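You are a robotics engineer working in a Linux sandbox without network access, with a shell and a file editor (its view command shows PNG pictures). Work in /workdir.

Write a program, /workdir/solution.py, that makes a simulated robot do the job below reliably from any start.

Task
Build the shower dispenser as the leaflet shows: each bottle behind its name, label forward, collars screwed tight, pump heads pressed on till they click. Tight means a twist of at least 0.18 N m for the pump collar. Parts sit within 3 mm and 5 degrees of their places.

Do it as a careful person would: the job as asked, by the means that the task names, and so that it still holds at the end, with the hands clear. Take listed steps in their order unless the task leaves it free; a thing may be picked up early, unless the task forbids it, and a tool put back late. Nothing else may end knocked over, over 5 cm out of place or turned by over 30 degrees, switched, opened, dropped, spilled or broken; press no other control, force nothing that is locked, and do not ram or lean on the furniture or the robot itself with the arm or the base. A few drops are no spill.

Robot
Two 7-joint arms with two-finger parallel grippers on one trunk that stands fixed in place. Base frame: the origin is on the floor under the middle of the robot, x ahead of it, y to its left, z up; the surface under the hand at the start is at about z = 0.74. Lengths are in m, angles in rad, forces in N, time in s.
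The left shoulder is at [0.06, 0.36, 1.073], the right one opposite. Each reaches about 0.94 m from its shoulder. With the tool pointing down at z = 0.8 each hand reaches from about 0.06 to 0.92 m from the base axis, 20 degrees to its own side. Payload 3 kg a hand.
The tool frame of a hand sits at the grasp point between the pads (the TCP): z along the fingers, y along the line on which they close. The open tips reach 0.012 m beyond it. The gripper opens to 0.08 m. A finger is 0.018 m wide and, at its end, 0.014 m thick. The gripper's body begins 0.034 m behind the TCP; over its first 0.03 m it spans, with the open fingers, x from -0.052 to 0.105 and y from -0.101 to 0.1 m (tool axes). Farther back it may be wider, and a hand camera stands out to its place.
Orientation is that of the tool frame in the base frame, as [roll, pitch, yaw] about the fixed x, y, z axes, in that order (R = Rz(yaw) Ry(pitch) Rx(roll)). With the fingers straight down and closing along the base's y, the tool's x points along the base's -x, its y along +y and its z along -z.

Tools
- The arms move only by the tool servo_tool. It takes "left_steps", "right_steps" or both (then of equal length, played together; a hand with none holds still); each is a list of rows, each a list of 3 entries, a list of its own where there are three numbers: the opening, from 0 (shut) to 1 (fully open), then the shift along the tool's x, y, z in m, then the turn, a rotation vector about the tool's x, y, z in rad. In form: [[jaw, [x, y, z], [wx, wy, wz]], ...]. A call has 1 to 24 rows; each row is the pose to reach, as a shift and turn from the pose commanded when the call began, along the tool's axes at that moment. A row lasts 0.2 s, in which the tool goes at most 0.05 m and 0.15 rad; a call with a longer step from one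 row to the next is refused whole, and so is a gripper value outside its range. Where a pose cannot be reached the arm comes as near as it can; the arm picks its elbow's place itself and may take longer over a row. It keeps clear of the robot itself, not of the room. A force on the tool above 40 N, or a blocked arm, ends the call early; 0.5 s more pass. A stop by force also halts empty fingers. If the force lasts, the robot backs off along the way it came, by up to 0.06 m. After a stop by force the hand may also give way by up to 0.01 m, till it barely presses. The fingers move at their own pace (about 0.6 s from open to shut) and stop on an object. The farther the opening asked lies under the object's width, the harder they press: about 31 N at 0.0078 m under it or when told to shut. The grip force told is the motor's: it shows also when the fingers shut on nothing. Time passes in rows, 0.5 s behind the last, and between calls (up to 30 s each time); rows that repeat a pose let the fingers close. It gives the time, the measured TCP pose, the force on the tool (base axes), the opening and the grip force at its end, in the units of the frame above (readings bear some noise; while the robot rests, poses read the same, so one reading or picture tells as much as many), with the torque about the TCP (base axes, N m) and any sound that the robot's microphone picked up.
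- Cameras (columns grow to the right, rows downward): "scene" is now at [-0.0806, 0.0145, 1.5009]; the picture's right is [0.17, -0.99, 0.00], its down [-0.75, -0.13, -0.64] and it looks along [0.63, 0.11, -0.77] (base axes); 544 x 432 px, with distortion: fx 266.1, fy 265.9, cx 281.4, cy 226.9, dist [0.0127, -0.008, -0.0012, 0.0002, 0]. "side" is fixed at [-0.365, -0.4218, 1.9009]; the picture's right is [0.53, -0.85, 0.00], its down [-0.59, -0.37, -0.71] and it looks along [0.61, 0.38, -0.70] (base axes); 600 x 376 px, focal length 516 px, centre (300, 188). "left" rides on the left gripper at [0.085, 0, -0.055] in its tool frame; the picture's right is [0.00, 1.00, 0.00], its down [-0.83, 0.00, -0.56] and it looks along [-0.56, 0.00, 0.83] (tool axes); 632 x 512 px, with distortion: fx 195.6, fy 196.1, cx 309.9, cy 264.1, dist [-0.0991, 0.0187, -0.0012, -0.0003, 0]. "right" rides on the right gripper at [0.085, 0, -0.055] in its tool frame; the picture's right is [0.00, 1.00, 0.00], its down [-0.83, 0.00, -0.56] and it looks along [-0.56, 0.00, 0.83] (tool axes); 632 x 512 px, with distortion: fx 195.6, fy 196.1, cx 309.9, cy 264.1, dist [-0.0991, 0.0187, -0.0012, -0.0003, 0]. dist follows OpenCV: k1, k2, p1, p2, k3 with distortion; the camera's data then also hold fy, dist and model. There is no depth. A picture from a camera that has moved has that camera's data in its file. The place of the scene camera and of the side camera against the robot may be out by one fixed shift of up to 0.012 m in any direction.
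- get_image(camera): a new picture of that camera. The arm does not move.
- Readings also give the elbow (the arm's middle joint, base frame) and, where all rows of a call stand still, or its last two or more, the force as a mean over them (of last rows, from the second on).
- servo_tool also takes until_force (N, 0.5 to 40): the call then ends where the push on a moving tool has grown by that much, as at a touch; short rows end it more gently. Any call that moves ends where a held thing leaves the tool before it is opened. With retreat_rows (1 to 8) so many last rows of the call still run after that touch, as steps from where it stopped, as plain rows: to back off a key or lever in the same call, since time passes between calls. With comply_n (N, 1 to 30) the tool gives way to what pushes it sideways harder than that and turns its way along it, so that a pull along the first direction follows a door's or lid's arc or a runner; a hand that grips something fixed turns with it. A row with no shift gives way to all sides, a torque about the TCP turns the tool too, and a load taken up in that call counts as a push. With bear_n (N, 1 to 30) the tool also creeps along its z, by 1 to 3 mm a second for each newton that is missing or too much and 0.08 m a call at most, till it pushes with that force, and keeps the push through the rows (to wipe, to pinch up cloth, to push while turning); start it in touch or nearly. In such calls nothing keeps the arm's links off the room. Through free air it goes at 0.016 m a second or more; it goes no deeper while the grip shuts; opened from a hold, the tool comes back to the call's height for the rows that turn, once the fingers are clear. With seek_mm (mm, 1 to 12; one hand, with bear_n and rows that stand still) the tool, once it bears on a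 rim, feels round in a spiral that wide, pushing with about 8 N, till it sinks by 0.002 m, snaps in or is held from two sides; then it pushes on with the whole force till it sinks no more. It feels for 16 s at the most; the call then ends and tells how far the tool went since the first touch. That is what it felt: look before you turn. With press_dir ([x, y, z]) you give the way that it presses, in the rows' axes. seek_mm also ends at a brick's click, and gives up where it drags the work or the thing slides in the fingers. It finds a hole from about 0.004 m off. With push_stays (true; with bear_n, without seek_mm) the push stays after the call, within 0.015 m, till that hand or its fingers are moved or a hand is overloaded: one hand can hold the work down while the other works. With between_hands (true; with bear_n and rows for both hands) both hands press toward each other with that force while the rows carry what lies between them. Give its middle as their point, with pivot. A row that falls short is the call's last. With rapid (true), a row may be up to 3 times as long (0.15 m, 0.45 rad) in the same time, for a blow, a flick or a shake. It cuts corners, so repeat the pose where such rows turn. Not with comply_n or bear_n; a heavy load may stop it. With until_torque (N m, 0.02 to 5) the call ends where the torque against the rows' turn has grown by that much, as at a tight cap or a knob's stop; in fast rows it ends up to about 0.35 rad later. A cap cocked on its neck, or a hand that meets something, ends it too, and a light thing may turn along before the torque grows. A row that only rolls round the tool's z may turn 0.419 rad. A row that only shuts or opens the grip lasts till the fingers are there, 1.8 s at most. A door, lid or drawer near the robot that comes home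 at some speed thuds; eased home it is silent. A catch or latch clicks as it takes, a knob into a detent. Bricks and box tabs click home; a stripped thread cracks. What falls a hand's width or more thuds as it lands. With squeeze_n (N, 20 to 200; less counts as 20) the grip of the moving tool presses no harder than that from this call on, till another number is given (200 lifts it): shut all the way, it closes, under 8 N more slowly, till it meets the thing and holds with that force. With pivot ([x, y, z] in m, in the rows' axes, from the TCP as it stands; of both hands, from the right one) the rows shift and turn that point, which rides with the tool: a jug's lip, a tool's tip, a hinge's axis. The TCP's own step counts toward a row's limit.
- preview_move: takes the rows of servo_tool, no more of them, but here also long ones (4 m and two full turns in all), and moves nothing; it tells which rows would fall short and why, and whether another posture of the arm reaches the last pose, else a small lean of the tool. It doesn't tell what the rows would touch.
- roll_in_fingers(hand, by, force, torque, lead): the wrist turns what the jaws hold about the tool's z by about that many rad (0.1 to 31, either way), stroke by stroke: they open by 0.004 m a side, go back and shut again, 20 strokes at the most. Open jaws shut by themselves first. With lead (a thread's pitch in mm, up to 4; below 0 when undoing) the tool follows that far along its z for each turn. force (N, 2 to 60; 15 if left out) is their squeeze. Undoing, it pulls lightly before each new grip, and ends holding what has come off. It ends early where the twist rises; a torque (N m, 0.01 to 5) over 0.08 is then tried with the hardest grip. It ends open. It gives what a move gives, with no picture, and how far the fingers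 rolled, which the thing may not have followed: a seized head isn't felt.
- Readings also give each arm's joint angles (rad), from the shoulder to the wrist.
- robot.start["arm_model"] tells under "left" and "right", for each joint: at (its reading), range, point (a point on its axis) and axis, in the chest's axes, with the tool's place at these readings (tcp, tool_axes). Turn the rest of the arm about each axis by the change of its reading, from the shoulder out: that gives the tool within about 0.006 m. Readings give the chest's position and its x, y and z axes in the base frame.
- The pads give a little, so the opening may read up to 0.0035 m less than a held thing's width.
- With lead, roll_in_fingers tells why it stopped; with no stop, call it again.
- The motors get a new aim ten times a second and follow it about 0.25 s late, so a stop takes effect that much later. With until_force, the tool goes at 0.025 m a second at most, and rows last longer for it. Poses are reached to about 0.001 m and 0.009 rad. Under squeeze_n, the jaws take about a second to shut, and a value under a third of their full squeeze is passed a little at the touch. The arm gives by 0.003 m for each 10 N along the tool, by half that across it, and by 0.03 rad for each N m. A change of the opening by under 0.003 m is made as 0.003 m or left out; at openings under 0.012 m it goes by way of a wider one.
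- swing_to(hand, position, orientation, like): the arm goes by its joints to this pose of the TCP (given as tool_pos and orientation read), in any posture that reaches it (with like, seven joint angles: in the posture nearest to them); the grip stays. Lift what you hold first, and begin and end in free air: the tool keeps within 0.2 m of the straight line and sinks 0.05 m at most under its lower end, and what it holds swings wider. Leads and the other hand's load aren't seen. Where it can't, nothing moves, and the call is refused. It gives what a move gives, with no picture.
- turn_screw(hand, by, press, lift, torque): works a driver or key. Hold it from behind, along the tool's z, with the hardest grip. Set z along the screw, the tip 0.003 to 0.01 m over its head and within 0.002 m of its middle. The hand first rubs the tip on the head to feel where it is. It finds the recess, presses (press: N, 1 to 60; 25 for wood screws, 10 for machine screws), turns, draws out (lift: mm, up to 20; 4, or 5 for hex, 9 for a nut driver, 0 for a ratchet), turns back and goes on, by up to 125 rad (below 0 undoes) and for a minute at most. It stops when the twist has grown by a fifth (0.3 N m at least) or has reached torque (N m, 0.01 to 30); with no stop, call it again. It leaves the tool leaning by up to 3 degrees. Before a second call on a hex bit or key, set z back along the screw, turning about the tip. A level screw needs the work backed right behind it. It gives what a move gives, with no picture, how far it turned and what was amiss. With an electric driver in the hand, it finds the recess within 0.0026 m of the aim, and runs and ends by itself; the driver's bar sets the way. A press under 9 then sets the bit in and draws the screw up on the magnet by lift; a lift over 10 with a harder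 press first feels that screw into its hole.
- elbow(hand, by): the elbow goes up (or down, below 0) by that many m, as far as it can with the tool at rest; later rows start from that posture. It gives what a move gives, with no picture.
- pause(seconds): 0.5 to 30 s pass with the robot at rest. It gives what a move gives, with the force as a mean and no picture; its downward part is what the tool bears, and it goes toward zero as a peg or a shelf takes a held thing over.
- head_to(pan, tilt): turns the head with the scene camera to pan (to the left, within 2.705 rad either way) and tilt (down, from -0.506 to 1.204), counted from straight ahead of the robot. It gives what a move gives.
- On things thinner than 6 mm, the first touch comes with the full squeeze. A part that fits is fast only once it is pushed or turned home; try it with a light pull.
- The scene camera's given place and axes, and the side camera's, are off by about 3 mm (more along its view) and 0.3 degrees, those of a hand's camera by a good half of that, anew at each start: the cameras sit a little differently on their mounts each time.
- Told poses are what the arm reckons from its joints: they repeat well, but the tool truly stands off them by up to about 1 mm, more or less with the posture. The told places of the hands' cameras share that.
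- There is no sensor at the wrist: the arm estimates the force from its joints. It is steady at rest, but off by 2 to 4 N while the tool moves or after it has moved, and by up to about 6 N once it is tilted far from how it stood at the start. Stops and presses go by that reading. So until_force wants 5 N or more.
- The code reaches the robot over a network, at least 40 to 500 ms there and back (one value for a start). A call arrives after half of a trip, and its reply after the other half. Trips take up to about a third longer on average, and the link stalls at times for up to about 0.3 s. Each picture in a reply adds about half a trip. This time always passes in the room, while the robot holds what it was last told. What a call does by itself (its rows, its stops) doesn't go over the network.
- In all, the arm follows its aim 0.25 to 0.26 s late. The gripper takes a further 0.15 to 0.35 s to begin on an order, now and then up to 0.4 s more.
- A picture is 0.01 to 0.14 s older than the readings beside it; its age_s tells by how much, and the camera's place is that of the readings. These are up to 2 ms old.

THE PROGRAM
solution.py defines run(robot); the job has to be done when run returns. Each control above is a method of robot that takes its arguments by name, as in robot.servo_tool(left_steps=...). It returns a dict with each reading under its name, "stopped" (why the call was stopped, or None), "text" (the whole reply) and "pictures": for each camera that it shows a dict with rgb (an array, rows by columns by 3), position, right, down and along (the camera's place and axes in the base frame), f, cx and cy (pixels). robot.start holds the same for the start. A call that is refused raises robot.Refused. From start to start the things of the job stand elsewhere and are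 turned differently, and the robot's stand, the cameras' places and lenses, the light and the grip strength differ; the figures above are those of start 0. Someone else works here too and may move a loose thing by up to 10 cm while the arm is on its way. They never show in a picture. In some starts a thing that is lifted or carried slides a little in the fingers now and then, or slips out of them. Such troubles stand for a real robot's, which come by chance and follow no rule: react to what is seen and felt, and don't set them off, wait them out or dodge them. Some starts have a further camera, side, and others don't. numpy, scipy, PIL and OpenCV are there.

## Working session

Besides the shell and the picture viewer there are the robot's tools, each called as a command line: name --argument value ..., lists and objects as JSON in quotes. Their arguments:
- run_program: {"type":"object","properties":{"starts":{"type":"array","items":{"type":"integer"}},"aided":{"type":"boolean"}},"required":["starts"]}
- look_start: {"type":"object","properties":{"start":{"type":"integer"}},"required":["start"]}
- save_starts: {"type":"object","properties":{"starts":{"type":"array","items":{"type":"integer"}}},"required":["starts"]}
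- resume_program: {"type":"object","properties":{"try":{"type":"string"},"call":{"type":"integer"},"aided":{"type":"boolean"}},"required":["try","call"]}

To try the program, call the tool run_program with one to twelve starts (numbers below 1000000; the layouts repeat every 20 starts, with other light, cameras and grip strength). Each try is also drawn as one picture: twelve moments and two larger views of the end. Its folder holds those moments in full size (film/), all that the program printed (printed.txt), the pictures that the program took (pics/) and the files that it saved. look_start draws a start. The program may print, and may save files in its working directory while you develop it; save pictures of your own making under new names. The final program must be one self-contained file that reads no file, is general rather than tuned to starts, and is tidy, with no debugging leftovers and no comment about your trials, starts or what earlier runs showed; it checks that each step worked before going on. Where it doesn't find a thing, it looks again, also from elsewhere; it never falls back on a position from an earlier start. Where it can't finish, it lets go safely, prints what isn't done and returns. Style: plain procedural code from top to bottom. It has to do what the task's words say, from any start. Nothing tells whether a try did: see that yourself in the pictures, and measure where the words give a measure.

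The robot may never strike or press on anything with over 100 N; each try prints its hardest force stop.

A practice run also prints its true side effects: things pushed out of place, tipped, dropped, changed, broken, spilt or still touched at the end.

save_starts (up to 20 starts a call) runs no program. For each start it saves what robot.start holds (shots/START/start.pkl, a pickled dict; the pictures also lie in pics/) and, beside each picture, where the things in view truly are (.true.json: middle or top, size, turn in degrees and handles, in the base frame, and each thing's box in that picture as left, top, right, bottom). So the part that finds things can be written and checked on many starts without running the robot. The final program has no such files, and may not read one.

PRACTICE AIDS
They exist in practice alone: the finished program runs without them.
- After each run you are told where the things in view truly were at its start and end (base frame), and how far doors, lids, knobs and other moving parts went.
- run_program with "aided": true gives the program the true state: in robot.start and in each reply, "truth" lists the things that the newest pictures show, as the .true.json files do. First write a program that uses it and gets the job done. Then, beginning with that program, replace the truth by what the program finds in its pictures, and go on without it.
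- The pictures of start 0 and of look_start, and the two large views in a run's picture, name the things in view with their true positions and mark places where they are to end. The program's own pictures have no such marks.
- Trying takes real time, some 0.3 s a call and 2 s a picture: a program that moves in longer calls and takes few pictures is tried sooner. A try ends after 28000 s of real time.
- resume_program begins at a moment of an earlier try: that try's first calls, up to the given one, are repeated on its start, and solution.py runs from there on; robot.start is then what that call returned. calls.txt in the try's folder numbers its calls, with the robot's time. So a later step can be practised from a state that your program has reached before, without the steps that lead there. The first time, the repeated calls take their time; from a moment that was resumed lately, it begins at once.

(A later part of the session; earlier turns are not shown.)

```bash
cd /workdir && cat src/g_steps.py
```

```text
# ---------------------------------------------------------------- finding everything

def overview(hand):
    """Places from which a hand sees its half of the board from two sides."""
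    return [(apply(world.kit, np.array([x, y * SIDE[hand], 0])), yaw_of(world.kit) + yaw * SIDE[hand] * DEG)
            for x, y, yaw in ((-0.08, 0.05, 0), (-0.03, 0.23, 0), (0, 0.23, -90))]


def find_work_place():
    """Finds the kit and calibrates both cameras on it; gives the pictures taken for that."""
    for x in (None, 0.4, 0.55):
        for hand in HANDS if x else ():
            move(hand, hand_pose((x, 0.22 * SIDE[hand], 1.08), 0))
        world.kit = world.caddy = find_kit([snapshot(hand) for hand in HANDS])
        if world.kit is not None:
            break
    else:
        raise Trouble('the kit is not to be seen')
    park('left')
    views = []
    for hand, kit_sigma in (('right', 0.005), ('left', 0.001)):
        own = views_from(hand, overview(hand), snapshot)
        kit = calibrate(hand, own, kit_sigma)
        if not views:
            world.kit = world.caddy = kit
        world.bias[hand] = world.kit @ inv(kit)
        views += own
    for view in views:
        view['tool'] = world.bias[view['hand']] @ view['tool']
        align(view)
    return views


def survey():
    """Finds all parts; gives the bottle for each slot, by the colours of bottles and name plates."""
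    views = find_work_place()
    for kind in KINDS:
        locate(of_kind(kind), views, apply(world.kit, np.array([-0.03, 0, 0])), 0.38)
    find_missing()
    plates = [apply(world.caddy, grid([-0.0312], y + span(0.024, 0.002), np.arange(0.009, 0.022, 0.002)))
              for y in SLOTS]
    order = np.argsort([redness(plate, views, solids_of(world.things)) for plate in plates])
    for bottle in of_kind('bottle'):
        bottle.hue = bottle_hue(bottle.pose, views, blockers_for(bottle))
    return dict(zip(order, sorted(of_kind('bottle'), key=lambda t: t.hue)))


def lose(thing, point):
    thing.pose, thing.last_seen = None, point.copy()


def drop_stale(views, point):
    """Forgets the places of the loose parts round a point that the pictures show to be empty."""
    for thing in world.things:
        if thing.pose is not None and thing.slot is None and norm((thing.pose[:3, 3] - point)[:2]) < 0.2:
            _, support, shown = fit_resting(thing, thing.pose, views)
            if support < 0.25 and shown > 0.8:
                lose(thing, thing.pose[:3, 3])


def look_round(thing):
    """Looks for a part round the place where it was last seen."""
    point = thing.last_seen
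    side = (inv(world.kit) @ shift(*point))[1, 3]
    hand = world.busy if abs(side) < 0.1 else 'left' if side > 0 else 'right'
    views = views_from(hand, [(point, easy_yaw(hand, point) + SIDE[hand] * turn * DEG) for turn in (50, -40)])
    drop_stale(views, point)
    if thing.seat is not None and norm((thing.seat[:3, 3] - point)[:2]) < 0.03:
        thing.pose, support = fit_seated(thing, thing.seat, views)
        if support < SURE or not is_near(thing, thing.seat, 0.025):
            thing.pose = None
    locate([thing], list(map(dimmed, views)) if thing.kind in SMALL else views, point, 0.17, thorough=True)


def find_missing():
    """Looks for parts that are not where they were: round their last place, then everywhere."""
    for thing in world.things:
        if thing.pose is None and thing.last_seen is not None:
            look_round(thing)
    for far_side in (False, True):
        if all(t.pose is not None for t in world.things):
            return
        views = []
        for hand in sorted(HANDS, key=lambda h: h != world.busy):
            places = overview(hand)
            if far_side:
                places = [(point + [0.09, 0, 0], yaw - SIDE[hand] * 60 * DEG) for point, yaw in places]
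            views += views_from(hand, places)
        for kind in KINDS:
            locate(of_kind(kind), views, world.kit[:3, 3], 0.55)
    for thing in world.things:
        if thing.pose is None:
            raise Trouble(f'a {thing.kind} is not to be found')


def check_loose_parts(view, thing):
    """Follows the part to be taken, and makes sure that it and those round it are still there."""
    start = thing.pose
    is_dark = thing.kind in SMALL and has_fallen(thing)
    thing.pose, support, _ = fit_any_turn(thing, start, [dimmed(view) if is_dark else view])
    if support < 0.38:
        lose(thing, start[:3, 3])
    drop_stale([view], start[:3, 3])
    if any(t.pose is None for t in world.things):
        raise Trouble('a part has been moved')
    if thing.kind == 'bottle':
        read_label(thing, view)
    change = untwist(inv(start) @ thing.pose)
    if norm(change[:3]) > 0.004 or norm(change[3:]) > 8 * DEG:
        raise Trouble(f'the {thing.kind} is not quite where it was')


def make_sure_of_label(bottle):
    """Looks squarely at the broad faces of a standing bottle till it is clear which has the label."""
    hand = 'left' if (inv(world.kit) @ bottle.pose)[1, 3] > -0.1 else 'right'
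    easy = easy_yaw(hand, bottle.pose[:3, 3])
    for yaw in sorted(yaw_of(bottle.pose) + np.array([0, np.pi]), key=lambda yaw: abs(wrap(yaw - easy))):
        if bottle.label_weight < 0.5:
            point = bottle.pose[:3, 3] - 0.07 * np.array([np.cos(yaw), np.sin(yaw), 0])
            read_label(bottle, views_from(hand, [(point, yaw)])[0])


# ---------------------------------------------------------------- taking and setting down

def holds(hand):
    return reading(hand, 'grip_force') > 5 and -0.005 < reading(hand, 'opening') - world.width < 0.003


def pick(thing, grasp):
    hand = grasp.hand
    thing.tried.append(grasp)
    use(hand)
    travel(hand, shift(z=0.05) @ thing.pose @ grasp.take, grasp.opening)
    above = look(hand)
    check_loose_parts(above, thing)
    if move(hand, thing.pose @ grasp.take, until_force=8):
        if world.aim[hand][2, 3] - (thing.pose @ grasp.take)[2, 3] > 0.002:
            raise Trouble(f'the hand met something on its way to the {thing.kind}')
    view = snapshot(hand)
    pose, _, _ = fit_resting(thing, thing.pose, [above, view], height=0.0005)
    if fit_resting(thing, pose, [view], FINE[-1:])[1] < 0.28 or norm((pose - thing.pose)[:3, 3]) > 0.004:
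        raise Trouble(f'the {thing.kind} is not between the fingers')
    set_jaws(hand, 0, squeeze_n=200)
    world.width = grasp.width or max(0.012, reading(hand, 'opening'))
    if not holds(hand):
        raise Trouble(f'the fingers did not close on the {thing.kind}')
    # The fingers draw the part to their middle.
    aside = (inv(view['tool']) @ grip_frame(view['tool'], pose))[1, 3] + grasp.across
    world.held, world.in_hand = thing, shift(y=-aside) @ inv(view['tool']) @ pose
    world.origin = thing.pose = view['tool'] @ world.in_hand
    world.taken_at, world.fast = view['tool'], False


def top_of(thing):
    return thing.pose @ shift(z=SHAPES[thing.kind]['edges'][:, 2].max())


def seat_over(base, goal, view):
    """The goal, moved over the top of the part underneath as the picture shows that."""
    pose, support, _ = fit(shape_of(base), base.pose, [view], blockers_for(base), top_of(base),
                           [0.001, 0.001, 0.0001, 0.006, 0.006, 0.01])
    if support > 0.3:
        base.pose = pose
    return shift(*(top_of(base) - goal)[:2, 3]) @ goal


def line_up(thing, hand, goal, base, height):
    """Brings the held part over its goal and measures both; gives the goal as seen."""
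    for _ in range(3):
        move(hand, shift(z=height) @ goal @ inv(world.in_hand), step=0.02)
        if not holds(hand):
            raise Trouble(f'the {thing.kind} has left the fingers')
        view, shifted = (look(hand), np.eye(4)) if world.relayed else look_at_caddy(hand)
        if norm((shifted @ goal - goal)[:3, 3]) > 0.01:
            raise Trouble('the caddy has been moved')
        goal = shifted @ goal
        thing.pose = fit_held(thing, view)
        change = untwist(inv(view['tool'] @ world.in_hand) @ thing.pose)
        world.in_hand = inv(view['tool']) @ thing.pose
        if base:
            goal = seat_over(base, goal, view)
        if norm(change[:3]) < 0.002 and norm(change[3:]) < 3 * DEG:
            break
        ready = shift(z=KINDS[thing.kind].above) @ goal @ inv(world.in_hand)
        if clearance(apply(ready, PALM), obstacles(thing)) < 0.001:
            raise Trouble(f'the {thing.kind} has slid too far in the fingers')
    return goal


def press_down(hand, depth):
    """A firm, slow push straight down."""
    move(hand, shift(z=-depth) @ world.aim[hand], step=0.001, until_force=28)


def is_fast(hand):
    """Whether the held head is on its stem: it has clicked, or the collar under it follows a short pull."""
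    if not world.fast:
        start = world.aim[hand]
        collar = min(of_kind('collar'), key=lambda t: norm((t.pose - start)[:2, 3]))
        rise(hand, 0.008, 0.003)
        pose, _ = fit_seated(collar, collar.pose, [snapshot(hand)])
        world.fast = pose[2, 3] - collar.pose[2, 3] > 0.003
        move(hand, start, step=0.003)
    return world.fast


def clicks_on(hand, went_in):
    """Presses the held head home, unless it stands on the stem's rim; tells whether it has taken hold."""
    if not (went_in or is_fast(hand)):
        return False
    press_down(hand, 0.02)
    return is_fast(hand)


def lower(thing, hand, goal, base):
    """Carries the held part to its goal and lets it down till it rests there.
    Where it catches on a rim, it tries again a little to each side."""
    kind = KINDS[thing.kind]
    slack = 0.012 if world.relayed and thing.kind not in STORES else kind.slack
    high = max(kind.above, ceiling(thing) - goal[2, 3])
    travel(hand, shift(z=high) @ goal @ inv(world.in_hand))
    if high > kind.above + 0.005:
        goal = line_up(thing, hand, goal, base, high)
    for aside in 0.0012 * np.array([(0, 0), (-1, 0), (1, 0), (0, -1), (0, 1)]):
        goal = line_up(thing, hand, goal, base, kind.above)
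        seated = shift(*world.aim[hand][:2, :2] @ aside) @ goal @ inv(world.in_hand)
        move(hand, shift(z=kind.above - 0.002) @ seated)
        move(hand, shift(z=-0.004) @ seated, until_force=8)
        went_in = world.aim[hand][2, 3] - seated[2, 3] < slack
        if thing.kind == 'head' and base:
            went_in = clicks_on(hand, went_in)
        if went_in:
            return goal
        rise(hand, seated[2, 3] + kind.above - world.aim[hand][2, 3], 0.016)
    raise Trouble(f'the {thing.kind} does not go in')


def let_go(hand):
    thing = world.held
    thing.pose = tool_pose(hand) @ world.in_hand
    set_jaws(hand, world.width + 0.01)
    world.held = None
    rise(hand, 0.05, 0.025)


def see_at(thing, seat, view):
    """Measures a part that should now rest at seat or a little over it."""
    thing.pose, support = fit_seated(thing, seat, [view])
    if support < 0.36:
        lose(thing, seat[:3, 3])
        raise Trouble(f'the {thing.kind} is not where it was put')
    if thing.kind == 'bottle':
        read_label(thing, view)
    if thing.kind == 'head':
        thing.pose = fit_any_turn(thing, thing.pose, [view])[0]


def seat_of(kind, slot):
    return world.caddy @ shift(0, SLOTS[slot], KINDS[kind].seat)


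def is_near(thing, goal, height, aside=0.0035):
    d = thing.pose[:3, 3] - goal[:3, 3]
    return norm(d[:2]) < aside and -0.007 < d[2] < height


def faces(thing, goal):
    turned = min(abs(wrap(yaw_of(thing.pose) - yaw_of(goal) - turn * DEG)) for turn in KINDS[thing.kind].alike)
    return turned < 3.5 * DEG and lean_of(thing.pose) < 4 * DEG


def free_hand():
    """Puts back what is still held, unless it is a head on its stem, and opens the fingers."""
    hand, thing = world.busy, world.held
    wait(1.0)
    world.aim[hand] = tool_pose(hand)
    if thing and holds(hand):
        back = (thing.seat if world.fast and not world.relayed else world.origin) @ inv(world.in_hand)
        if np.isinf(arm_cost(hand, back, 0)) and not world.fast:
            back = world.taken_at
        if norm((world.aim[hand] - back)[:2, 3]) > 0.01:
            travel(hand, shift(z=KINDS[thing.kind].above) @ back)
        drop = max(0, (world.aim[hand] - back)[2, 3] + 0.002)
        move(hand, shift(z=-drop) @ world.aim[hand], until_force=8)
        let_go(hand)
    elif thing:
        world.held = None
        lose(thing, world.aim[hand][:3, 3])
    if world.opening[hand] == 0:
        set_jaws(hand, reading(hand, 'opening') + 0.01)


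def regain():
    """After trouble: frees the hand, looks for what is missing, and checks the caddy's place."""
    for tries_left in (2, 1, 0):
        try:
            free_hand()
            find_missing()
            travel(world.busy, viewpoint(world.busy, world.caddy[:3, 3], yaw_of(world.caddy)))
            look_at_caddy(world.busy)
            return
        except Trouble:
            if not tries_left:
                raise


def persist(step, *arguments):
    """Repeats a step till it tells that it is done, clearing up after any trouble."""
    reason = 'a part does not come to sit in its place'
    for _ in range(24):
        try:
            if step(*arguments):
                return
        except Trouble as error:
            reason = str(error)
            regain()
    raise Trouble(reason)


def move_roughly(thing):
    """Sets a small part down on the open board, where it may tip or roll, and finds it there."""
    grasp = plan_rough_move(thing) if thing.kind in SMALL else NO_WAY
    if grasp is NO_WAY:
        lose(thing, thing.pose[:3, 3])
        raise Trouble(f'there is no way to take the {thing.kind}')
    pick(thing, grasp)
    down = grasp.goal @ inv(world.in_hand)
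    travel(grasp.hand, shift(z=0.02) @ down)
    move(grasp.hand, down, until_force=8)
    let_go(grasp.hand)
    lose(thing, grasp.goal[:3, 3])
    find_missing()


def bring(thing, slot, base):
    """Takes a part to its seat, or to a place from which it can be taken there."""
    thing.seat = seat_of(thing.kind, slot)
    if thing.kind == 'bottle' and not has_fallen(thing):
        make_sure_of_label(thing)
    grasp = NO_WAY if must_stand_up(thing) else plan_grasp(thing, thing.seat, KINDS[thing.kind].alike)
    world.relayed = grasp is NO_WAY
    if world.relayed:
        grasp, base = plan_relay(thing, thing.seat), None
    if grasp is NO_WAY:
        move_roughly(thing)
        return
    pick(thing, grasp)
    goal = lower(thing, grasp.hand, grasp.goal, base)
    let_go(grasp.hand)
    see_at(thing, goal, look(grasp.hand))


def install(thing, slot, base=None):
    """One try at putting a part in its place; tells whether it sits there."""
    def sits():
        seat = seat_of(thing.kind, slot)
        return is_near(thing, seat, 0.002) and faces(thing, seat)

    def is_on_stem():
        return is_near(thing, seat_of('head', slot), 0.012, 0.009)

    if thing.kind == 'head':
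        if not is_on_stem():
            bring(thing, slot, base)
        elif not faces(thing, world.caddy):
            turn_spout(thing)
        if is_on_stem():
            press_home(thing, base)
    elif not sits():
        bring(thing, slot, base)
    if sits():
        thing.slot = slot
    return thing.slot is not None


def turn_spout(head):
    """Turns a head on its stem till the spout points to the front."""
    turn = spin(z=wrap(yaw_of(world.caddy) - yaw_of(head.pose)))
    grasp = plan_grasp(head, head.pose @ turn, [0])
    if grasp is NO_WAY:
        raise Trouble('there is no way to turn a pump head')
    pick(head, grasp)
    move(grasp.hand, head.pose @ turn @ inv(world.in_hand), step=0.01)
    let_go(grasp.hand)


def press_home(head, pump):
    """Presses on a head's top with the shut fingers, which seats it fully and sets it straight.
    Then looks at it from the side, where its spout stands out against the bar."""
    foot = np.r_[top_of(pump)[:2, 3], head.pose[2, 3]]
    hand, touch = plan_press(foot + [0, 0, 0.034])
    use(hand)
    travel(hand, touch, 0)
    press_down(hand, 0.024)
    move(hand, shift(z=0.02) @ touch)
    set_jaws(hand, 0.06)
    see_at(head, shift(*foot) @ spin(z=yaw_of(world.caddy)), look(hand))


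# ---------------------------------------------------------------- screwing

def stroke(hand, point, low, high, squeeze):
    """One turn of the collar to the right, ended gently; gives the twist that it then holds against."""
    move(hand, hand_pose(point, high), 0.042)
    set_jaws(hand, 0, squeeze_n=squeeze)
    if not 0.029 < reading(hand, 'opening') < 0.037:
        raise Trouble('the fingers did not close on the collar')
    unloaded = reading(hand, 'wrist_torque')[2]
    sink = 0.0005 + PITCH * (high - low) / (2 * np.pi)
    move(hand, hand_pose(point - [0, 0, sink], low + 7 * DEG), until_torque=0.28)
    for _ in range(4):
        servo(hand, [world.aim[hand] @ spin(z=turn * DEG) for turn in (3.5, 7)])
        loaded = reading(hand, 'wrist_torque')[2]
        if loaded - unloaded > 0.3 or split(hand, world.aim[hand])[3] < low + 7 * DEG:
            break
    set_jaws(hand, 0.042, squeeze_n=200)
    return loaded - reading(hand, 'wrist_torque')[2]


def screw(collar):
    """Turns a collar down till two strokes in a row show well over the twist that is asked;
    tells whether it is then down on its neck."""
    hand, low, high = plan_strokes(collar)
    use(hand)
    height = world.kit[2, 3] + 0.13
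    travel(hand, hand_pose((*collar.pose[:2, 3], height + 0.045), high), 0.046)
    view, _ = look_at_caddy(hand)
    see_at(collar, collar.pose, view)
    point = np.r_[collar.pose[:2, 3], height]
    move(hand, hand_pose(point + [0, 0, 0.035], high), step=0.02)
    if move(hand, hand_pose(point, high), until_force=8) and world.aim[hand][2, 3] > height + 0.002:
        raise Trouble('the hand met something on its way to the collar')
    twists = [0, 0]
    while min(twists[-2:]) < 0.22 or sum(twists[-2:]) < 0.6:
        if (len(twists) - 6) * (high - low) > 1000 * DEG:
            raise Trouble('a collar does not get tight')
        slips = sum(now < 0.3 and max(before, now) > 0.13 for before, now in zip(twists, twists[1:]))
        twists.append(stroke(hand, point, low, high, 25 + 2 * slips))
    rise(hand, 0.045)
    view, _ = look_at_caddy(hand)
    seat = shift(*collar.pose[:2, 3], world.kit[2, 3] + SCREWED_SEAT)
    see_at(collar, seat, view)
    return is_near(collar, seat, 0.002)


# ---------------------------------------------------------------- the job

def in_slot(kind, slot):
    return next(t for t in of_kind(kind) if t.slot == slot)


def urgency(bottle):
    """A bottle that has dropped on or beside the caddy goes first; one that lies elsewhere waits for more room.
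    One that gives trouble again and again lets the others have their turn."""
    x, y, _ = apply(inv(world.caddy) @ bottle.pose, np.array([0, 0, 0.055]))
    if plan_grasp(bottle, bottle.pose, [0]) is NO_WAY:
        return -np.inf
    return (1 if abs(x) < 0.11 and abs(y) < 0.13 else -has_fallen(bottle)) - len(bottle.tried) // 4


def install_bottles(bottles):
    """One try with the next bottle; tells whether all are in."""
    slot = max((slot for slot in range(3) if bottles[slot].slot is None), key=lambda s: urgency(bottles[s]))
    install(bottles[slot], slot)
    return all(bottle.slot is not None for bottle in bottles.values())


def install_any(kind, slot, under):
    """One try with the loose part of a kind that is at the slot already, or is the easiest to bring."""
    seat = seat_of(kind, slot)
    thing = min((t for t in of_kind(kind) if t.slot is None),
                key=lambda t: -1 if is_near(t, seat, 0.03, 0.01) else plan_grasp(t, seat, KINDS[kind].alike).cost)
    return install(thing, slot, in_slot(under, slot))


def build(undone):
    persist(install_bottles, survey())
    undone.remove('bottles')
    persist(install, of_kind('bar')[0], 1)
    undone.remove('locking bar')
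    for slot in (2, 1, 0):
        persist(install_any, 'pump', slot, 'bottle')
    undone.remove('pumps')
    for slot in (2, 1, 0):
        persist(install_any, 'collar', slot, 'pump')
        persist(screw, in_slot('collar', slot))
    undone.remove('collars')
    for slot in (2, 1, 0):
        persist(install_any, 'head', slot, 'pump')
    undone.remove('pump heads')


def stand_clear():
    """Takes the working hand away from the work, empty."""
    if world.busy:
        free_hand()
        park(world.busy)


def run(robot):
    kinds = ['bar'] + ['bottle', 'pump', 'collar', 'head'] * 3
    vars(world).update(robot=robot, reply=robot.start, kit=None, mount={}, bias={},
                       busy=None, held=None, fast=False, relayed=False)
    world.things = [SimpleNamespace(kind=kind, pose=None, last_seen=None, seat=None, slot=None, hue=None,
                                    label_weight=0.0, tried=[]) for kind in kinds]
    world.correction = {hand: np.eye(4) for hand in HANDS}
    world.opening = {hand: 0.08 for hand in HANDS}
    world.aim = {hand: tool_pose(hand) for hand in HANDS}
    undone = ['bottles', 'locking bar', 'pumps', 'collars', 'pump heads']
    try:
        build(undone)
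    except (Trouble, robot.Refused) as error:
        print(f'Stopped: {error}. Not done: {", ".join(undone)}.')
    try:
        stand_clear()
    except (Trouble, robot.Refused) as error:
        print(f'The hand is not clear of the work: {error}.')
    if not undone:
        print('The dispenser is built.')
```

```bash
cd /workdir && cat src/a_base.py src/f_move.py
```

```text
"""Builds the shower dispenser as its leaflet shows.

Order of work: three bottles into the caddy, the locking bar over their necks, three pumps,
three collars screwed tight, three pump heads pressed on.

Everything is found by laying models of the parts on the edges in the hand cameras' pictures.
Poses are 4 x 4 matrices in the base frame. The kit frame lies on the board under the middle of
the caddy, with the name plates toward -x. A part's frame lies in the middle of its foot, with
its label or spout toward -x.
"""
from functools import lru_cache
from itertools import islice, product
from types import SimpleNamespace

import cv2
import numpy as np
from numpy.linalg import inv, norm
from scipy.spatial.transform import Rotation

DEG = np.pi / 180
HANDS = ('left', 'right')
SIDE = {'left': 1, 'right': -1}
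DOWN = np.diag([-1.0, 1.0, -1.0, 1.0])

# What the program knows at present: the robot, its last reply, the kit, the parts, the hands.
world = SimpleNamespace()


class Trouble(Exception):
    """A step did not go as it should."""


# ---------------------------------------------------------------- poses and solids

def shift(x=0.0, y=0.0, z=0.0):
    T = np.eye(4)
    T[:3, 3] = x, y, z
    return T


def spin(x=0.0, y=0.0, z=0.0):
    T = np.eye(4)
    T[:3, :3] = cv2.Rodrigues(np.array([x, y, z], float))[0]
    return T


def twist(d):
    return shift(*d[:3]) @ spin(*d[3:])


def untwist(T):
    return np.r_[T[:3, 3], Rotation.from_matrix(T[:3, :3]).as_rotvec()]


def apply(T, P):
    return P @ T[:3, :3].T + T[:3, 3]


def wrap(angle):
    return (angle + np.pi) % (2 * np.pi) - np.pi


def yaw_of(T):
    return np.arctan2(T[1, 0], T[0, 0])


def lean_of(T):
    return np.arccos(np.clip(T[2, 2], -1, 1))


def grid(*axes):
    return np.stack(np.meshgrid(*axes, indexing='ij'), -1).reshape(-1, len(axes))


def span(reach, step):
    return step * np.arange(-round(reach / step), round(reach / step) + 1)


def box(x, y, z0, z1, at=np.eye(4)):
    """A solid is (is it round, pose of its middle, half sizes)."""
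    return False, at @ shift(z=(z0 + z1) / 2), np.array([x, y, z1 - z0]) / 2


def rod(diameter, z0, z1, at=np.eye(4)):
    return True, at @ shift(z=(z0 + z1) / 2), np.array([diameter, diameter, z1 - z0]) / 2


def placed(solids, T):
    return [(is_round, T @ middle, half) for is_round, middle, half in solids]


def line_points(a, b, step):
    """Rows of point and tangent along a line."""
    a, b = np.array(a, float), np.array(b, float)
    n = max(1, round(norm(b - a) / step))
    points = a + np.outer((np.arange(n) + 0.5) / n, b - a)
    return np.hstack([points, np.tile((b - a) / norm(b - a), (n, 1))])


def carried(T, edges):
    return np.hstack([apply(T, edges[:, :3]), edges[:, 3:] @ T[:3, :3].T])


def rims(solid, step):
    """Points and tangents on the sharp edges of a solid; a flat one has a single rim."""
    is_round, T, (a, b, c) = solid
    levels = (c, -c) if c else (0,)
    if is_round:
        t = np.linspace(0, 2 * np.pi, max(10, int(2 * np.pi * a / step)), endpoint=False)
        lines = [np.c_[a * np.cos(t), a * np.sin(t), 0 * t + z, -np.sin(t), np.cos(t), 0 * t] for z in levels]
    else:
        corners = [(a, b), (-a, b), (-a, -b), (a, -b)]
        lines = [line_points((*corners[i - 1], z), (*corners[i], z), step) for i in range(4) for z in levels]
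        lines += [line_points((x, y, -c), (x, y, c), step) for x, y in corners if c]
    return carried(T, np.vstack(lines))


def flanks(solid, eye, step):
    """Points and tangents on the two lines that bound a rod as seen from eye."""
    _, T, (radius, _, c) = solid
    x, y, _ = (eye - T[:3, 3]) @ T[:3, :3]
    aside = np.arccos(min(1, radius / max(np.hypot(x, y), 1e-9)))
    feet = [(radius * np.cos(t), radius * np.sin(t)) for t in np.arctan2(y, x) + np.array([aside, -aside])]
    return carried(T, np.vstack([line_points((*foot, -c), (*foot, c), step) for foot in feet]))


def hidden(P, eye, solids, grow):
    """Which points have one of the solids between them and the eye."""
    out = np.zeros(len(P), bool)
    for is_round, T, half in solids:
        half = half + grow
        p = (P - T[:3, 3]) @ T[:3, :3]
        d = (eye - T[:3, 3]) @ T[:3, :3] - p + 1e-12
        t0, t1 = (-half - p) / d, (half - p) / d
        enter, leave = np.minimum(t0, t1).max(1), np.maximum(t0, t1).min(1)
        if is_round:
            a, b = (d[:, :2] ** 2).sum(1), (p[:, :2] * d[:, :2]).sum(1)
            root = np.sqrt(np.maximum(b * b - a * ((p[:, :2] ** 2).sum(1) - half[0] ** 2), 0))
            enter, leave = np.maximum(enter, (-b - root) / a), np.minimum(leave, (-b + root) / a)
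        out |= np.maximum(enter, 0) < np.minimum(leave, 1)
    return out


def ring(diameter, z, at=np.eye(4)):
    return rod(diameter, z, z, at)


def model(step, sharp=(), blunt=(), marks=()):
    """A shape made of solids with sharp rims, solids without, and flat marks on them."""
    return dict(step=step, solids=[*sharp, *blunt], edges=np.vstack([rims(s, step) for s in (*sharp, *marks)]))


# ---------------------------------------------------------------- moving and looking

def reading(hand, name):
    return world.reply[f'{hand}_{name}']


def tool_pose(hand):
    """The measured tool pose, with the correction from the hand's last picture."""
    T = shift(*reading(hand, 'tool_pos'))
    T[:3, :3] = Rotation.from_euler('xyz', reading(hand, 'orientation')).as_matrix()
    return world.correction[hand] @ T


def servo(hand, poses, opening=None, **options):
    """One call of rows; tells whether it ended at a touch that was asked for."""
    if opening is not None:
        world.opening[hand] = min(opening, 0.08)
    steps = [untwist(inv(world.aim[hand]) @ T) for T in poses]
    rows = [[float(world.opening[hand] / 0.08), d[:3].tolist(), d[3:].tolist()] for d in steps]
    world.reply = world.robot.servo_tool(**{f'{hand}_steps': rows}, **options)
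    world.fast |= any(sound in str(world.reply.get('heard')) for sound in ('snap', 'click'))
    stopped = world.reply['stopped']
    short = any('out of reach' in name for name in world.reply)
    world.aim[hand] = tool_pose(hand) if stopped or short else poses[-1]
    if stopped and 'asked' not in stopped:
        raise Trouble(stopped)
    miss = untwist(inv(world.aim[hand]) @ poses[-1])
    if not stopped and (norm(miss[:3]) > 0.008 or norm(miss[3:]) > 0.06):
        raise Trouble('the arm does not reach')
    return bool(stopped)


def move(hand, T, opening=None, step=0.045, **options):
    """Goes straight to T in rows of at most step; tells whether a touch ended it."""
    while True:
        start = split(hand, world.aim[hand])
        d = split(hand, T) - start
        turn = 0.4 if np.abs(d[[0, 1, 2, 4, 5]]).max() < 1e-6 else min(0.14, 4.5 * step + 0.01)
        n = int(max(norm(d[:3]) / step, (abs(d[3]) + norm(d[4:])) / turn)) + 1
        touched = servo(hand, [join(start + d * (i + 1) / n) for i in range(min(n, 24))], opening, **options)
        if touched or n <= 24:
            return touched


def rise(hand, by, step=0.045):
    move(hand, shift(z=by) @ world.aim[hand], step=step)


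def set_jaws(hand, opening, **options):
    servo(hand, [world.aim[hand]], opening, **options)


def wait(seconds):
    world.reply = world.robot.pause(seconds=seconds)


def keep_elbow_up(hand):
    """Brings back an elbow that has swung to the side, where it could meet the walls."""
    heading = bearing(hand, wrist_of(world.aim[hand]))
    if abs(apply(spin(z=-heading), reading(hand, 'elbow') - shoulder(hand))[1]) > 0.06:
        world.reply = world.robot.elbow(hand=hand, by=0.2)


def travel(hand, T, opening=None):
    """Goes up, over everything on the board, and down to T; more slowly with a part in hand.
    A hand that leans far is set upright while it turns, or the elbow would swing out."""
    points = hand_points(0.08)
    if world.held:
        points = np.vstack([points, apply(world.in_hand, SHAPES[world.held.kind]['edges'][:, :3])])
    route = [split(hand, world.aim[hand]), split(hand, T)]
    if max(norm(stop[4:]) for stop in route) > 27 * DEG and norm((route[1] - route[0])[3:]) > 10 * DEG:
        route[1:1] = [np.r_[stop[:4], 0, 0] for stop in route]
    hang = max(-(points @ join(stop)[2, :3]).min() for stop in route)
    height = max(ceiling(world.held) + hang, T[2, 3])
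    lift, cruise = (0.016, 0.03) if world.held else (0.045, 0.045)
    if world.aim[hand][2, 3] < height - 0.002:
        move(hand, within_reach(hand, shift(z=height - world.aim[hand][2, 3]) @ world.aim[hand]), step=lift)
    for start, end in zip(route, route[1:]):
        for waypoint in np.linspace(start, end, 2 + int(norm((end - start)[4:]) / (20 * DEG)))[1:]:
            waypoint[2] = height
            move(hand, within_reach(hand, join(waypoint)), opening, cruise)
            keep_elbow_up(hand)
    if norm((world.aim[hand] - T)[:3, 3]) > 0.0005:
        move(hand, within_reach(hand, T), step=cruise)


def park(hand):
    travel(hand, hand_pose(parking_spot(SIDE[hand]), yaw_of(world.kit)))


def use(hand):
    """Only one hand is over the work at a time."""
    if world.busy not in (None, hand):
        park(world.busy)
    world.busy = hand


def snapshot(hand):
    """A picture from the hand at rest, placed by the arm's readings."""
    wait(0.7)
    picture = world.robot.get_image(camera=hand)['pictures'][hand]
    world.aim[hand] = tool_pose(hand)
    world.mount.setdefault(hand, inv(world.aim[hand]) @ camera_pose(picture))
    return make_view(picture, hand, world.aim[hand], reading(hand, 'opening'))


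def look(hand):
    """A picture placed by the kit in it, which also corrects the hand's own place."""
    world.correction[hand] = world.bias[hand]
    view = snapshot(hand)
    if world.held:
        world.held.pose = view['tool'] @ world.in_hand
    world.correction[hand] = align(view) @ world.bias[hand]
    world.aim[hand] = view['tool']
    if world.held:
        world.held.pose = view['tool'] @ world.in_hand
    return view


def look_at_caddy(hand):
    """A picture from over the caddy, and how the caddy has shifted since it was last seen."""
    for _ in range(2):
        view = look(hand)
        change = follow_caddy(view)
        if change is not None:
            return view, change
        rise(hand, 0.04, 0.016)
    raise Trouble('the caddy is not to be seen')


def views_from(hand, places, take=look):
    """Pictures from over each (point, yaw)."""
    use(hand)
    views = []
    for point, yaw in places:
        travel(hand, viewpoint(hand, point, yaw), 0.08)
        views.append(take(hand))
    return views
```

```bash
cd /workdir && cat src/e_plan.py
```

```text
# ---------------------------------------------------------------- reach, room and grasps

NO_WAY = SimpleNamespace(cost=np.inf)
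# Grips that cost more than this are a last resort.
FAIR = 8.9
# The turns, in degrees from that at its goal, with which a part may be set down on its way.
RELAY_TURNS = range(-160, 161, 40)
# How far a hand may stand to the side of a small part, so that one finger draws it in.
ASIDES = (0, -0.01, 0.01, -0.018, 0.018)


def shoulder(hand):
    return np.array([0.06, 0.36 * SIDE[hand], 1.073])


def bearing(hand, point):
    x, y, _ = point - shoulder(hand)
    return np.arctan2(y, x)


def easy_yaw(hand, point):
    """The hand's turn that leaves the last joint in the middle of its range."""
    return bearing(hand, point) - SIDE[hand] * 45 * DEG


def hand_pose(point, yaw, tilt=0.0):
    """Fingers down; at yaw 0 they close along y, with the camera on the robot's side."""
    return shift(*point) @ spin(z=yaw) @ spin(y=tilt) @ DOWN


def split(hand, T):
    """Position, yaw and lean of a tool pose, such that blending them keeps the wrist in its range."""
    axis = np.cross([0, 0, -1], T[:3, 2])
    lean = axis * np.arctan2(norm(axis), -T[2, 2]) / max(norm(axis), 1e-12)
    easy = easy_yaw(hand, T[:3, 3])
    yaw = easy + wrap(yaw_of(spin(*-lean) @ T @ DOWN) - easy)
    return np.r_[T[:3, 3], yaw, apply(spin(z=-yaw), lean)[:2]]


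def join(v):
    return shift(*v[:3]) @ spin(z=v[3]) @ spin(v[4], v[5]) @ DOWN


def wrist_of(T):
    return T[:3, 3] - 0.207 * T[:3, 2]


def stretch(hand, T):
    """The distance from the shoulder to the wrist's middle joint that a tool pose asks for."""
    d = wrist_of(T) - shoulder(hand)
    along = d @ T[:3, 2]
    return np.hypot(np.sqrt(d @ d - along * along) - 0.088, along)


def within_reach(hand, T):
    """The pose, drawn level toward the shoulder if it lies beyond the arm's reach."""
    while stretch(hand, T) > 0.709:
        T = shift(*apply(spin(z=bearing(hand, T[:3, 3])), np.array([-0.003, 0, 0]))) @ T
    return T


def parking_spot(side):
    return apply(world.kit, np.array([-0.15, 0.28 * side, 0.3]))


def arm_cost(hand, T, lift):
    """How awkward a tool pose, and the same pose lifted, is for the arm with its elbow up."""
    reach = max(stretch(hand, T), stretch(hand, shift(z=lift) @ T))
    heading = bearing(hand, wrist_of(T))
    out, _, up = apply(spin(z=-heading), wrist_of(T) - shoulder(hand))
    forward, sideways, down = apply(spin(z=-heading), T[:3, 2])
    # A hand in line with the forearm can lean sideways only if the elbow swings far out.
    bend = (np.arctan2(out - 0.088, -up) - np.arctan2(forward, -down)
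            - np.interp(stretch(hand, T), (0.3, 0.5, 0.7), (1.16, 0.92, 0.45)))
    roll = SIDE[hand] * (split(hand, T)[3] - heading)
    wound = abs(roll + 45 * DEG) + 0.7 * abs(sideways)
    # The elbow also swings outward as the wrist winds up; the arm has to stay over the work place.
    ahead = np.interp(out, (0.5, 0.8), (0.12, 0.29))
    elbow = 0.36 + ahead * SIDE[hand] * np.sin(heading) + max(0, 0.02 - 0.033 * roll) * np.cos(heading)
    room = SIDE[hand] * world.kit[1, 3] + 0.415
    if (reach > 0.707 or wound > 138 * DEG or bend < -0.2 or abs(sideways) > 0.1 + max(0, bend)
            or elbow > max(0.35, room + 0.03) or SIDE[hand] * wrist_of(T)[1] > room + 0.05
            or norm((wrist_of(T) - parking_spot(-SIDE[hand]))[:2]) < 0.19):
        return np.inf
    return (150 * max(0, reach - 0.69) + 4 * max(0, wound - 110 * DEG) + 50 * max(0, elbow - room)
            + 0.2 * abs(roll + 0.4) + abs(sideways))


def obstacles(thing):
    """All else as upright prisms: frame, half lengths, corner radius and top."""
    prisms = []
    for is_round, T, half in blockers_for(thing) + placed([LEAFLET], world.kit):
        longest = T[:3, np.argmax(half * norm(T[:2, :3], axis=0))]
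        frame = shift(*T[:3, 3]) @ spin(z=np.arctan2(longest[1], longest[0]))
        a, b, c = np.abs(frame[:3, :3].T @ T[:3, :3]) @ half
        radius = min(a, b) if is_round and abs(T[2, 2]) > 0.9 else 0
        prisms.append((frame, a - radius, b - radius, radius, T[2, 3] + c))
    return prisms


def clearance(P, prisms, least=0.03):
    """The least gap, up to the given one, between points and prisms; a gap in height counts threefold."""
    low, centre = P[:, 2].min(), P[:, :2].mean(0)
    for frame, a, b, radius, top in prisms:
        if top > low - least / 3 and np.hypot(*(frame[:2, 3] - centre)) < 0.2 + a + b:
            near = P[P[:, 2] < top + least / 3]
            x, y = np.abs((near[:, :2] - frame[:2, 3]) @ frame[:2, :2]).T
            aside = np.hypot(np.maximum(x - a, 0), np.maximum(y - b, 0)) - radius
            least = min(least, np.maximum(aside, 3 * (near[:, 2] - top)).min())
    return least


def points_down(T):
    """Whether a tool pose leans no more than the hand can near the board, and hardly to the side."""
    return T[2, 2] < -np.cos(56 * DEG) and abs(T[2, 1]) < np.sin(14 * DEG)


def pose_cost(hand, T, points, prisms, lift=0.0):
    """How awkward a tool pose is: endless where the arm can't take it or the hand has no room."""
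    cost = arm_cost(hand, T, lift) if points_down(T) else np.inf
    if np.isinf(cost):
        return cost
    P = apply(T, points)
    gap, heights = clearance(P, prisms), P[:, 2] - ground(P, 0.003)
    if gap < 0.002 or heights.min() < 0.0008 or heights[:len(PALM)].min() < 0.004:
        return np.inf
    return cost + 400 * max(0, 0.012 - gap)


def ceiling(thing):
    """A height at which a foot or finger passes over everything else."""
    return max(prism[-1] for prism in obstacles(thing)[:-1]) + 0.015


@lru_cache(maxsize=None)
def hold_pose(spot, yaw, tilt):
    """The tool pose in a part's frame with the finger tips at a grip's spot; angles in degrees."""
    height = 0.007 * abs(np.cos(tilt * DEG)) + 0.009 * abs(np.sin(tilt * DEG))
    return spin(z=yaw * DEG) @ hand_pose(np.add(spot, (0, 0, height)), 0, tilt * DEG) @ shift(z=-0.005)


def has_fallen(thing):
    return bool(lean_of(thing.pose) > 30 * DEG)


def must_stand_up(thing):
    """Whether a part has to be set on its foot before it can go to its seat."""
    return thing.kind in FALLEN_GRIPS and has_fallen(thing)


def fouls_itself(kind, hold):
    """Whether the palm would meet the very part that the fingers hold."""
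    P = apply(hold, PALM)
    return any((np.abs(apply(inv(middle), P)) < half + 0.002).all(1).any()
               for _, middle, half in SHAPES[kind]['solids'])


def staleness(thing, take):
    """A way that has been tried twice counts as harder."""
    return 3 * (sum(np.abs(take - earlier.take).max() < 0.2 for earlier in thing.tried) // 2)


def blindness(thing, hand, T):
    """So does one on which other things hide the part from the hand's camera."""
    eye = (shift(z=0.02) @ T @ world.mount[hand])[:3, 3]
    return 20 * hidden(core_points(thing.kind, thing.pose)[::6], eye, blockers_for(thing), 0).mean()


def hands_for(thing):
    """The hands that can get to a part without crossing over to the other's side."""
    return [hand for hand in HANDS if (inv(world.kit) @ thing.pose)[1, 3] * SIDE[hand] > -0.1]


def plan_grasp(thing, goal, alike, limit=np.inf):
    """The easiest way to take a part and set it down at goal, or at goal turned by one of alike.
    Where room is short the hand leans or stands aside."""
    prisms, top = obstacles(thing), ceiling(thing)
    grips = GRIPS[thing.kind] + (FALLEN_GRIPS[thing.kind] if must_stand_up(thing) else [])
    hands, asides = hands_for(thing), ASIDES if thing.kind in SMALL else (0,)
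    leans = np.array([lean_of(thing.pose), lean_of(goal)]) / DEG
    drawbacks = [min(i, 1) + 8 * (norm(g.spot[:2]) > 0.004) for i, g in enumerate(grips)]
    tilts = [tilt for tilt in range(-180, 180, 5) if np.abs(leans - abs(tilt)).max() < 57]
    options = sorted((norm(leans - abs(tilt)) / 14 + 200 * abs(aside) + drawbacks[i], hand, i, tilt, aside)
                     for hand, i, tilt, aside in product(hands, range(len(grips)), tilts, asides)
                     if i or abs(tilt) <= 90)
    best = NO_WAY
    for base, hand, i, tilt, aside in options:
        if base > min(best.cost - 0.5, limit):
            break
        spot, width, ways = grips[i].spot, grips[i].width, grips[i].ways
        if i and fouls_itself(thing.kind, hold_pose(spot, ways[0], tilt)):
            continue
        opening = width + (0.01 + 2 * abs(aside) if aside else grips[i].spare)
        wide, narrow = hand_points(opening), hand_points(width + 0.01)
        puts = {}
        for way in ways:
            if not any(points_down(goal @ hold_pose(spot, (way + turn) % 360, tilt)) for turn in alike):
                continue
            take = hold_pose(spot, way, tilt) @ shift(y=aside)
            cost = base + pose_cost(hand, thing.pose @ take, wide, prisms, top - thing.pose[2, 3])
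            cost += staleness(thing, take)
            if cost < best.cost and thing.kind in SMALL:
                cost += blindness(thing, hand, thing.pose @ take)
            for turn in alike if cost < best.cost else ():
                yaw = (way + turn) % 360
                if yaw not in puts:
                    puts[yaw] = pose_cost(hand, goal @ hold_pose(spot, yaw, tilt), narrow, prisms, top - goal[2, 3])
                total = cost + puts[yaw] + 0.3 * abs(wrap(yaw_of(thing.pose) - yaw_of(goal) - turn * DEG))
                if total < best.cost:
                    end = goal @ hold_pose(spot, yaw, tilt) @ inv(hold_pose(spot, way, tilt))
                    best = SimpleNamespace(cost=total, hand=hand, take=take, width=width, opening=opening,
                                           across=spot[1], goal=end)
    return best


def free_places(thing, rests, yaws):
    """Where on the board a part has room in one of the given rests, the places nearest to it first."""
    prisms, edges = obstacles(thing), SHAPES[thing.kind]['edges'][::3, :3]
    spots = apply(world.kit, grid(np.arange(-0.15, 0.1, 0.045), span(0.3, 0.05), [0]))
    for spot, yaw, rest in product(sorted(spots, key=lambda p: norm(p - thing.pose[:3, 3])), yaws, rests):
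        place = shift(*spot) @ spin(z=yaw) @ rest
        P = apply(place, edges)
        if clearance(P, prisms) > 0.02 and ground(P, -0.02 * (thing.kind in SMALL)).min() == world.kit[2, 3]:
            yield place


def onward_cost(thing, place, goal):
    """The cost of a part's next move from place: to goal or, for one that has fallen over, onto its foot."""
    start, thing.pose = thing.pose, place
    if must_stand_up(thing):
        foot = next(free_places(thing, [np.eye(4)], [yaw_of(goal)]), None)
        grasp = NO_WAY if foot is None else plan_grasp(thing, foot, RELAY_TURNS, FAIR)
    else:
        grasp = plan_grasp(thing, goal, KINDS[thing.kind].alike)
    thing.pose = start
    return grasp.cost


def plan_via(thing, places, goal, limit=np.inf):
    """The easiest among the first few ways to set a part down at one of places,
    from where it can go on toward goal, if that is given."""
    ways = []
    for place in places:
        later = 0 if goal is None else onward_cost(thing, place, goal)
        grasp = NO_WAY if np.isinf(later) else plan_grasp(thing, place, KINDS[thing.kind].alike, limit)
        if grasp is not NO_WAY:
            grasp.cost += later
            ways.append(grasp)
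        if len(ways) == 25:
            break
    return min(ways, key=lambda way: way.cost, default=NO_WAY)


def roll_of(pose):
    """The degrees by which a part on its side is turned about its own axis."""
    return np.arctan2(pose[2, 1], -pose[2, 0]) / DEG


def leaning_places(thing, hand, lean):
    """The best few free places for a hand to lean by so many degrees, each facing the way that it leans."""
    prisms, points = obstacles(thing), hand_points(0.05)
    poses = [hand_pose((x, 0, 0.02), np.pi * (lean < 0), tilt * DEG)
             for x, tilt in ((-0.01, lean), (0.01, lean), (0, 0))]
    options = [(sum(pose_cost(hand, place @ T, points, prisms, 0.17) for T in poses), place)
               for place in free_places(thing, [np.eye(4)], np.arange(0, 360, 20) * DEG)]
    return [place for cost, place in sorted(options, key=lambda option: option[0])[:5] if cost < FAIR]


def pinches(thing, stance):
    """The ways to get the fingers round a small part at all, however it rests over its stance on the ground:
    best across where it is narrow, if need be by its edge alone."""
    prisms, ways = obstacles(thing), []
    P = apply(thing.pose, SHAPES[thing.kind]['edges'][:, :3])
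    tip = 0.007 if thing.kind == 'collar' and np.ptp(P[:, 2]) > 0.025 else 0.003
    for yaw, ahead in product(range(0, 360, 15), (0, -0.008, 0.008)):
        frame = stance @ spin(z=yaw * DEG)
        x, y, _ = apply(inv(frame), P).T
        y = y[np.abs(x - ahead) < 0.012]
        for hand, tilt, aside in product(hands_for(thing), range(-50, 51, 10), ASIDES):
            opening = np.ptp(y) + 0.012 + 2 * abs(aside)
            T = frame @ hold_pose((ahead, 0, tip), 0, tilt) @ shift(y=y.min() + np.ptp(y) / 2 + aside)
            cost = pose_cost(hand, T, hand_points(opening), prisms, 0.17) if opening <= 0.08 else np.inf
            if np.isfinite(cost):
                take = inv(thing.pose) @ T
                cost += 300 * (np.ptp(y) + abs(ahead)) + 200 * abs(aside) + abs(tilt) / 14
                cost += staleness(thing, take) + blindness(thing, hand, T)
                ways.append(SimpleNamespace(cost=cost, hand=hand, take=take, width=None, opening=opening, across=0))
    ways.sort(key=lambda way: way.cost)
    return [way for way in ways[:40] if way.cost < ways[0].cost + 3]


def plan_rough_move(thing):
    """The next move of a collar or head that has fallen over or stands in a corner. It is tipped from its top
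    onto its side, and from there onto its foot. That takes all the lean that a hand has, so it may first have
    to be carried to where there is room, or at least nearer."""
    lean = 90 * round(lean_of(thing.pose) / (90 * DEG))
    roll = roll_of(thing.pose) if lean == 90 else 0
    pairs = [[leaning_places(thing, hand, way) for way in (50, -30)] for hand in HANDS]
    if lean:
        tipped = shift(z=0.008) @ spin(z=np.pi) @ toppled(thing.kind, roll, SMALL[thing.kind][lean == 90])
        grasp = plan_via(thing, [place @ tipped for pair in pairs for place in sum(pair, [])], None)
        if grasp is not NO_WAY:
            return grasp
    stance = thing.pose @ inv(toppled(thing.kind, roll, lean))
    stance = shift(*stance[:3, 3]) @ spin(z=yaw_of(stance))
    roomy = [place for pair in pairs if min(map(len, pair)) > 1 for place in pair[0]]
    others = sorted(free_places(thing, [np.eye(4)], np.array(RELAY_TURNS) * DEG),
                    key=lambda place: min((norm((place - best)[:2, 3]) for best in roomy), default=0))
    ways, prisms = pinches(thing, stance), obstacles(thing)
    for place, way in product(roomy + others, ways):
        way.goal = place @ inv(stance) @ thing.pose
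        if (all(norm((way.goal - earlier.goal)[:2, 3]) > 0.025 for earlier in thing.tried[-3:])
                and pose_cost(way.hand, way.goal @ way.take, hand_points(way.opening), prisms, 0.17) < FAIR):
            return way
    return NO_WAY


def plan_relay(thing, goal):
    """A move to a free place from which a part can be taken on to goal; or, for a long one that has fallen
    over, to where it lies better."""
    if (thing.kind in SMALL and has_fallen(thing)) or plan_grasp(thing, thing.pose, [0]) is NO_WAY:
        return NO_WAY
    yaws = yaw_of(goal) + np.array(RELAY_TURNS) * DEG
    if thing.kind in STORES:
        standing = [world.kit @ store for store in STORES[thing.kind] if not overlaps(thing, world.kit @ store)]
    else:
        standing = list(islice(free_places(thing, [np.eye(4)], [0] if thing.kind == 'collar' else yaws), 90))
    lying = []
    if has_fallen(thing) and thing.kind != 'bar':
        rest = toppled(thing.kind, roll_of(thing.pose), 82.5 if thing.kind == 'pump' else 90)
        lying = [place for place in free_places(thing, [rest], yaws)
                 if all(np.abs(place - earlier.goal).max() > 0.06 for earlier in thing.tried)]
    for route in (standing, goal, FAIR), (lying, goal, FAIR), (standing, goal), (lying, goal), (lying, None):
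        grasp = plan_via(thing, *route)
        if grasp is not NO_WAY:
            break
    return grasp


def viewpoint(hand, point, yaw):
    """A tool pose in easy reach from which the camera looks down on a point of the board."""
    inward = shoulder(hand) + [0.4, -0.2 * SIDE[hand], 0] - point
    inward = np.r_[inward[:2] / norm(inward[:2]), 0]
    above = np.r_[point[:2], world.kit[2, 3] + 0.2]
    options = [(hand_pose(above + pull * inward, yaw + turn), 20 * pull + 2 * abs(turn))
               for pull in np.arange(0, 0.35, 0.03) for turn in span(60 * DEG, 20 * DEG)]
    points, prisms = hand_points(0.08), obstacles(None)
    return min(options, key=lambda option: option[1] + pose_cost(hand, option[0], points, prisms))[0]


def plan_strokes(collar):
    """The hand with the widest free arc round a collar, and that arc's ends."""
    point, prisms = np.r_[collar.pose[:2, 3], world.kit[2, 3] + 0.127], obstacles(collar)
    points, best = hand_points(0.042), (-np.inf,)
    for hand in HANDS:
        bonus = 0.5 * (hand == world.busy) - 100 * max(0, stretch(hand, hand_pose(point, 0)) - 0.69)
        low = None
        for yaw in easy_yaw(hand, point) + span(120 * DEG, 5 * DEG):
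            T = hand_pose(point, yaw)
            if np.isinf(pose_cost(hand, T, points, prisms, 0.05)) or clearance(apply(T, points), prisms) < 0.0035:
                low = None
                continue
            low = yaw if low is None else low
            if 30 * DEG < yaw - low < 202 * DEG:
                best = max(best, (yaw - low + bonus, hand, low, yaw))
    if len(best) == 1:
        raise Trouble('there is no room to turn a collar')
    return best[1:]


def plan_press(point):
    """The hand and the pose with which the shut fingers come straight down on a point most easily,
    the camera standing well to one side. At the end of its reach the hand leans toward its shoulder."""
    points, prisms = hand_points(0), obstacles(None)
    options = []
    for hand, yaw, lean in product(HANDS, span(90 * DEG, 10 * DEG), (0, 2, 5, 10)):
        axis = apply(spin(z=bearing(hand, point)), np.array([0, -lean * DEG, 0]))
        T = shift(*point) @ spin(*axis) @ hand_pose((0, 0, 0), yaw)
        cost = pose_cost(hand, T, points, prisms, 0.04) + 3 * abs(abs(yaw) - 1.2) + 0.7 * (hand != world.busy) + lean
        options.append((cost, hand, T))
    cost, hand, T = min(options, key=lambda option: option[0])
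    if np.isinf(cost):
        raise Trouble('a pump head is out of reach')
    return hand, T
```

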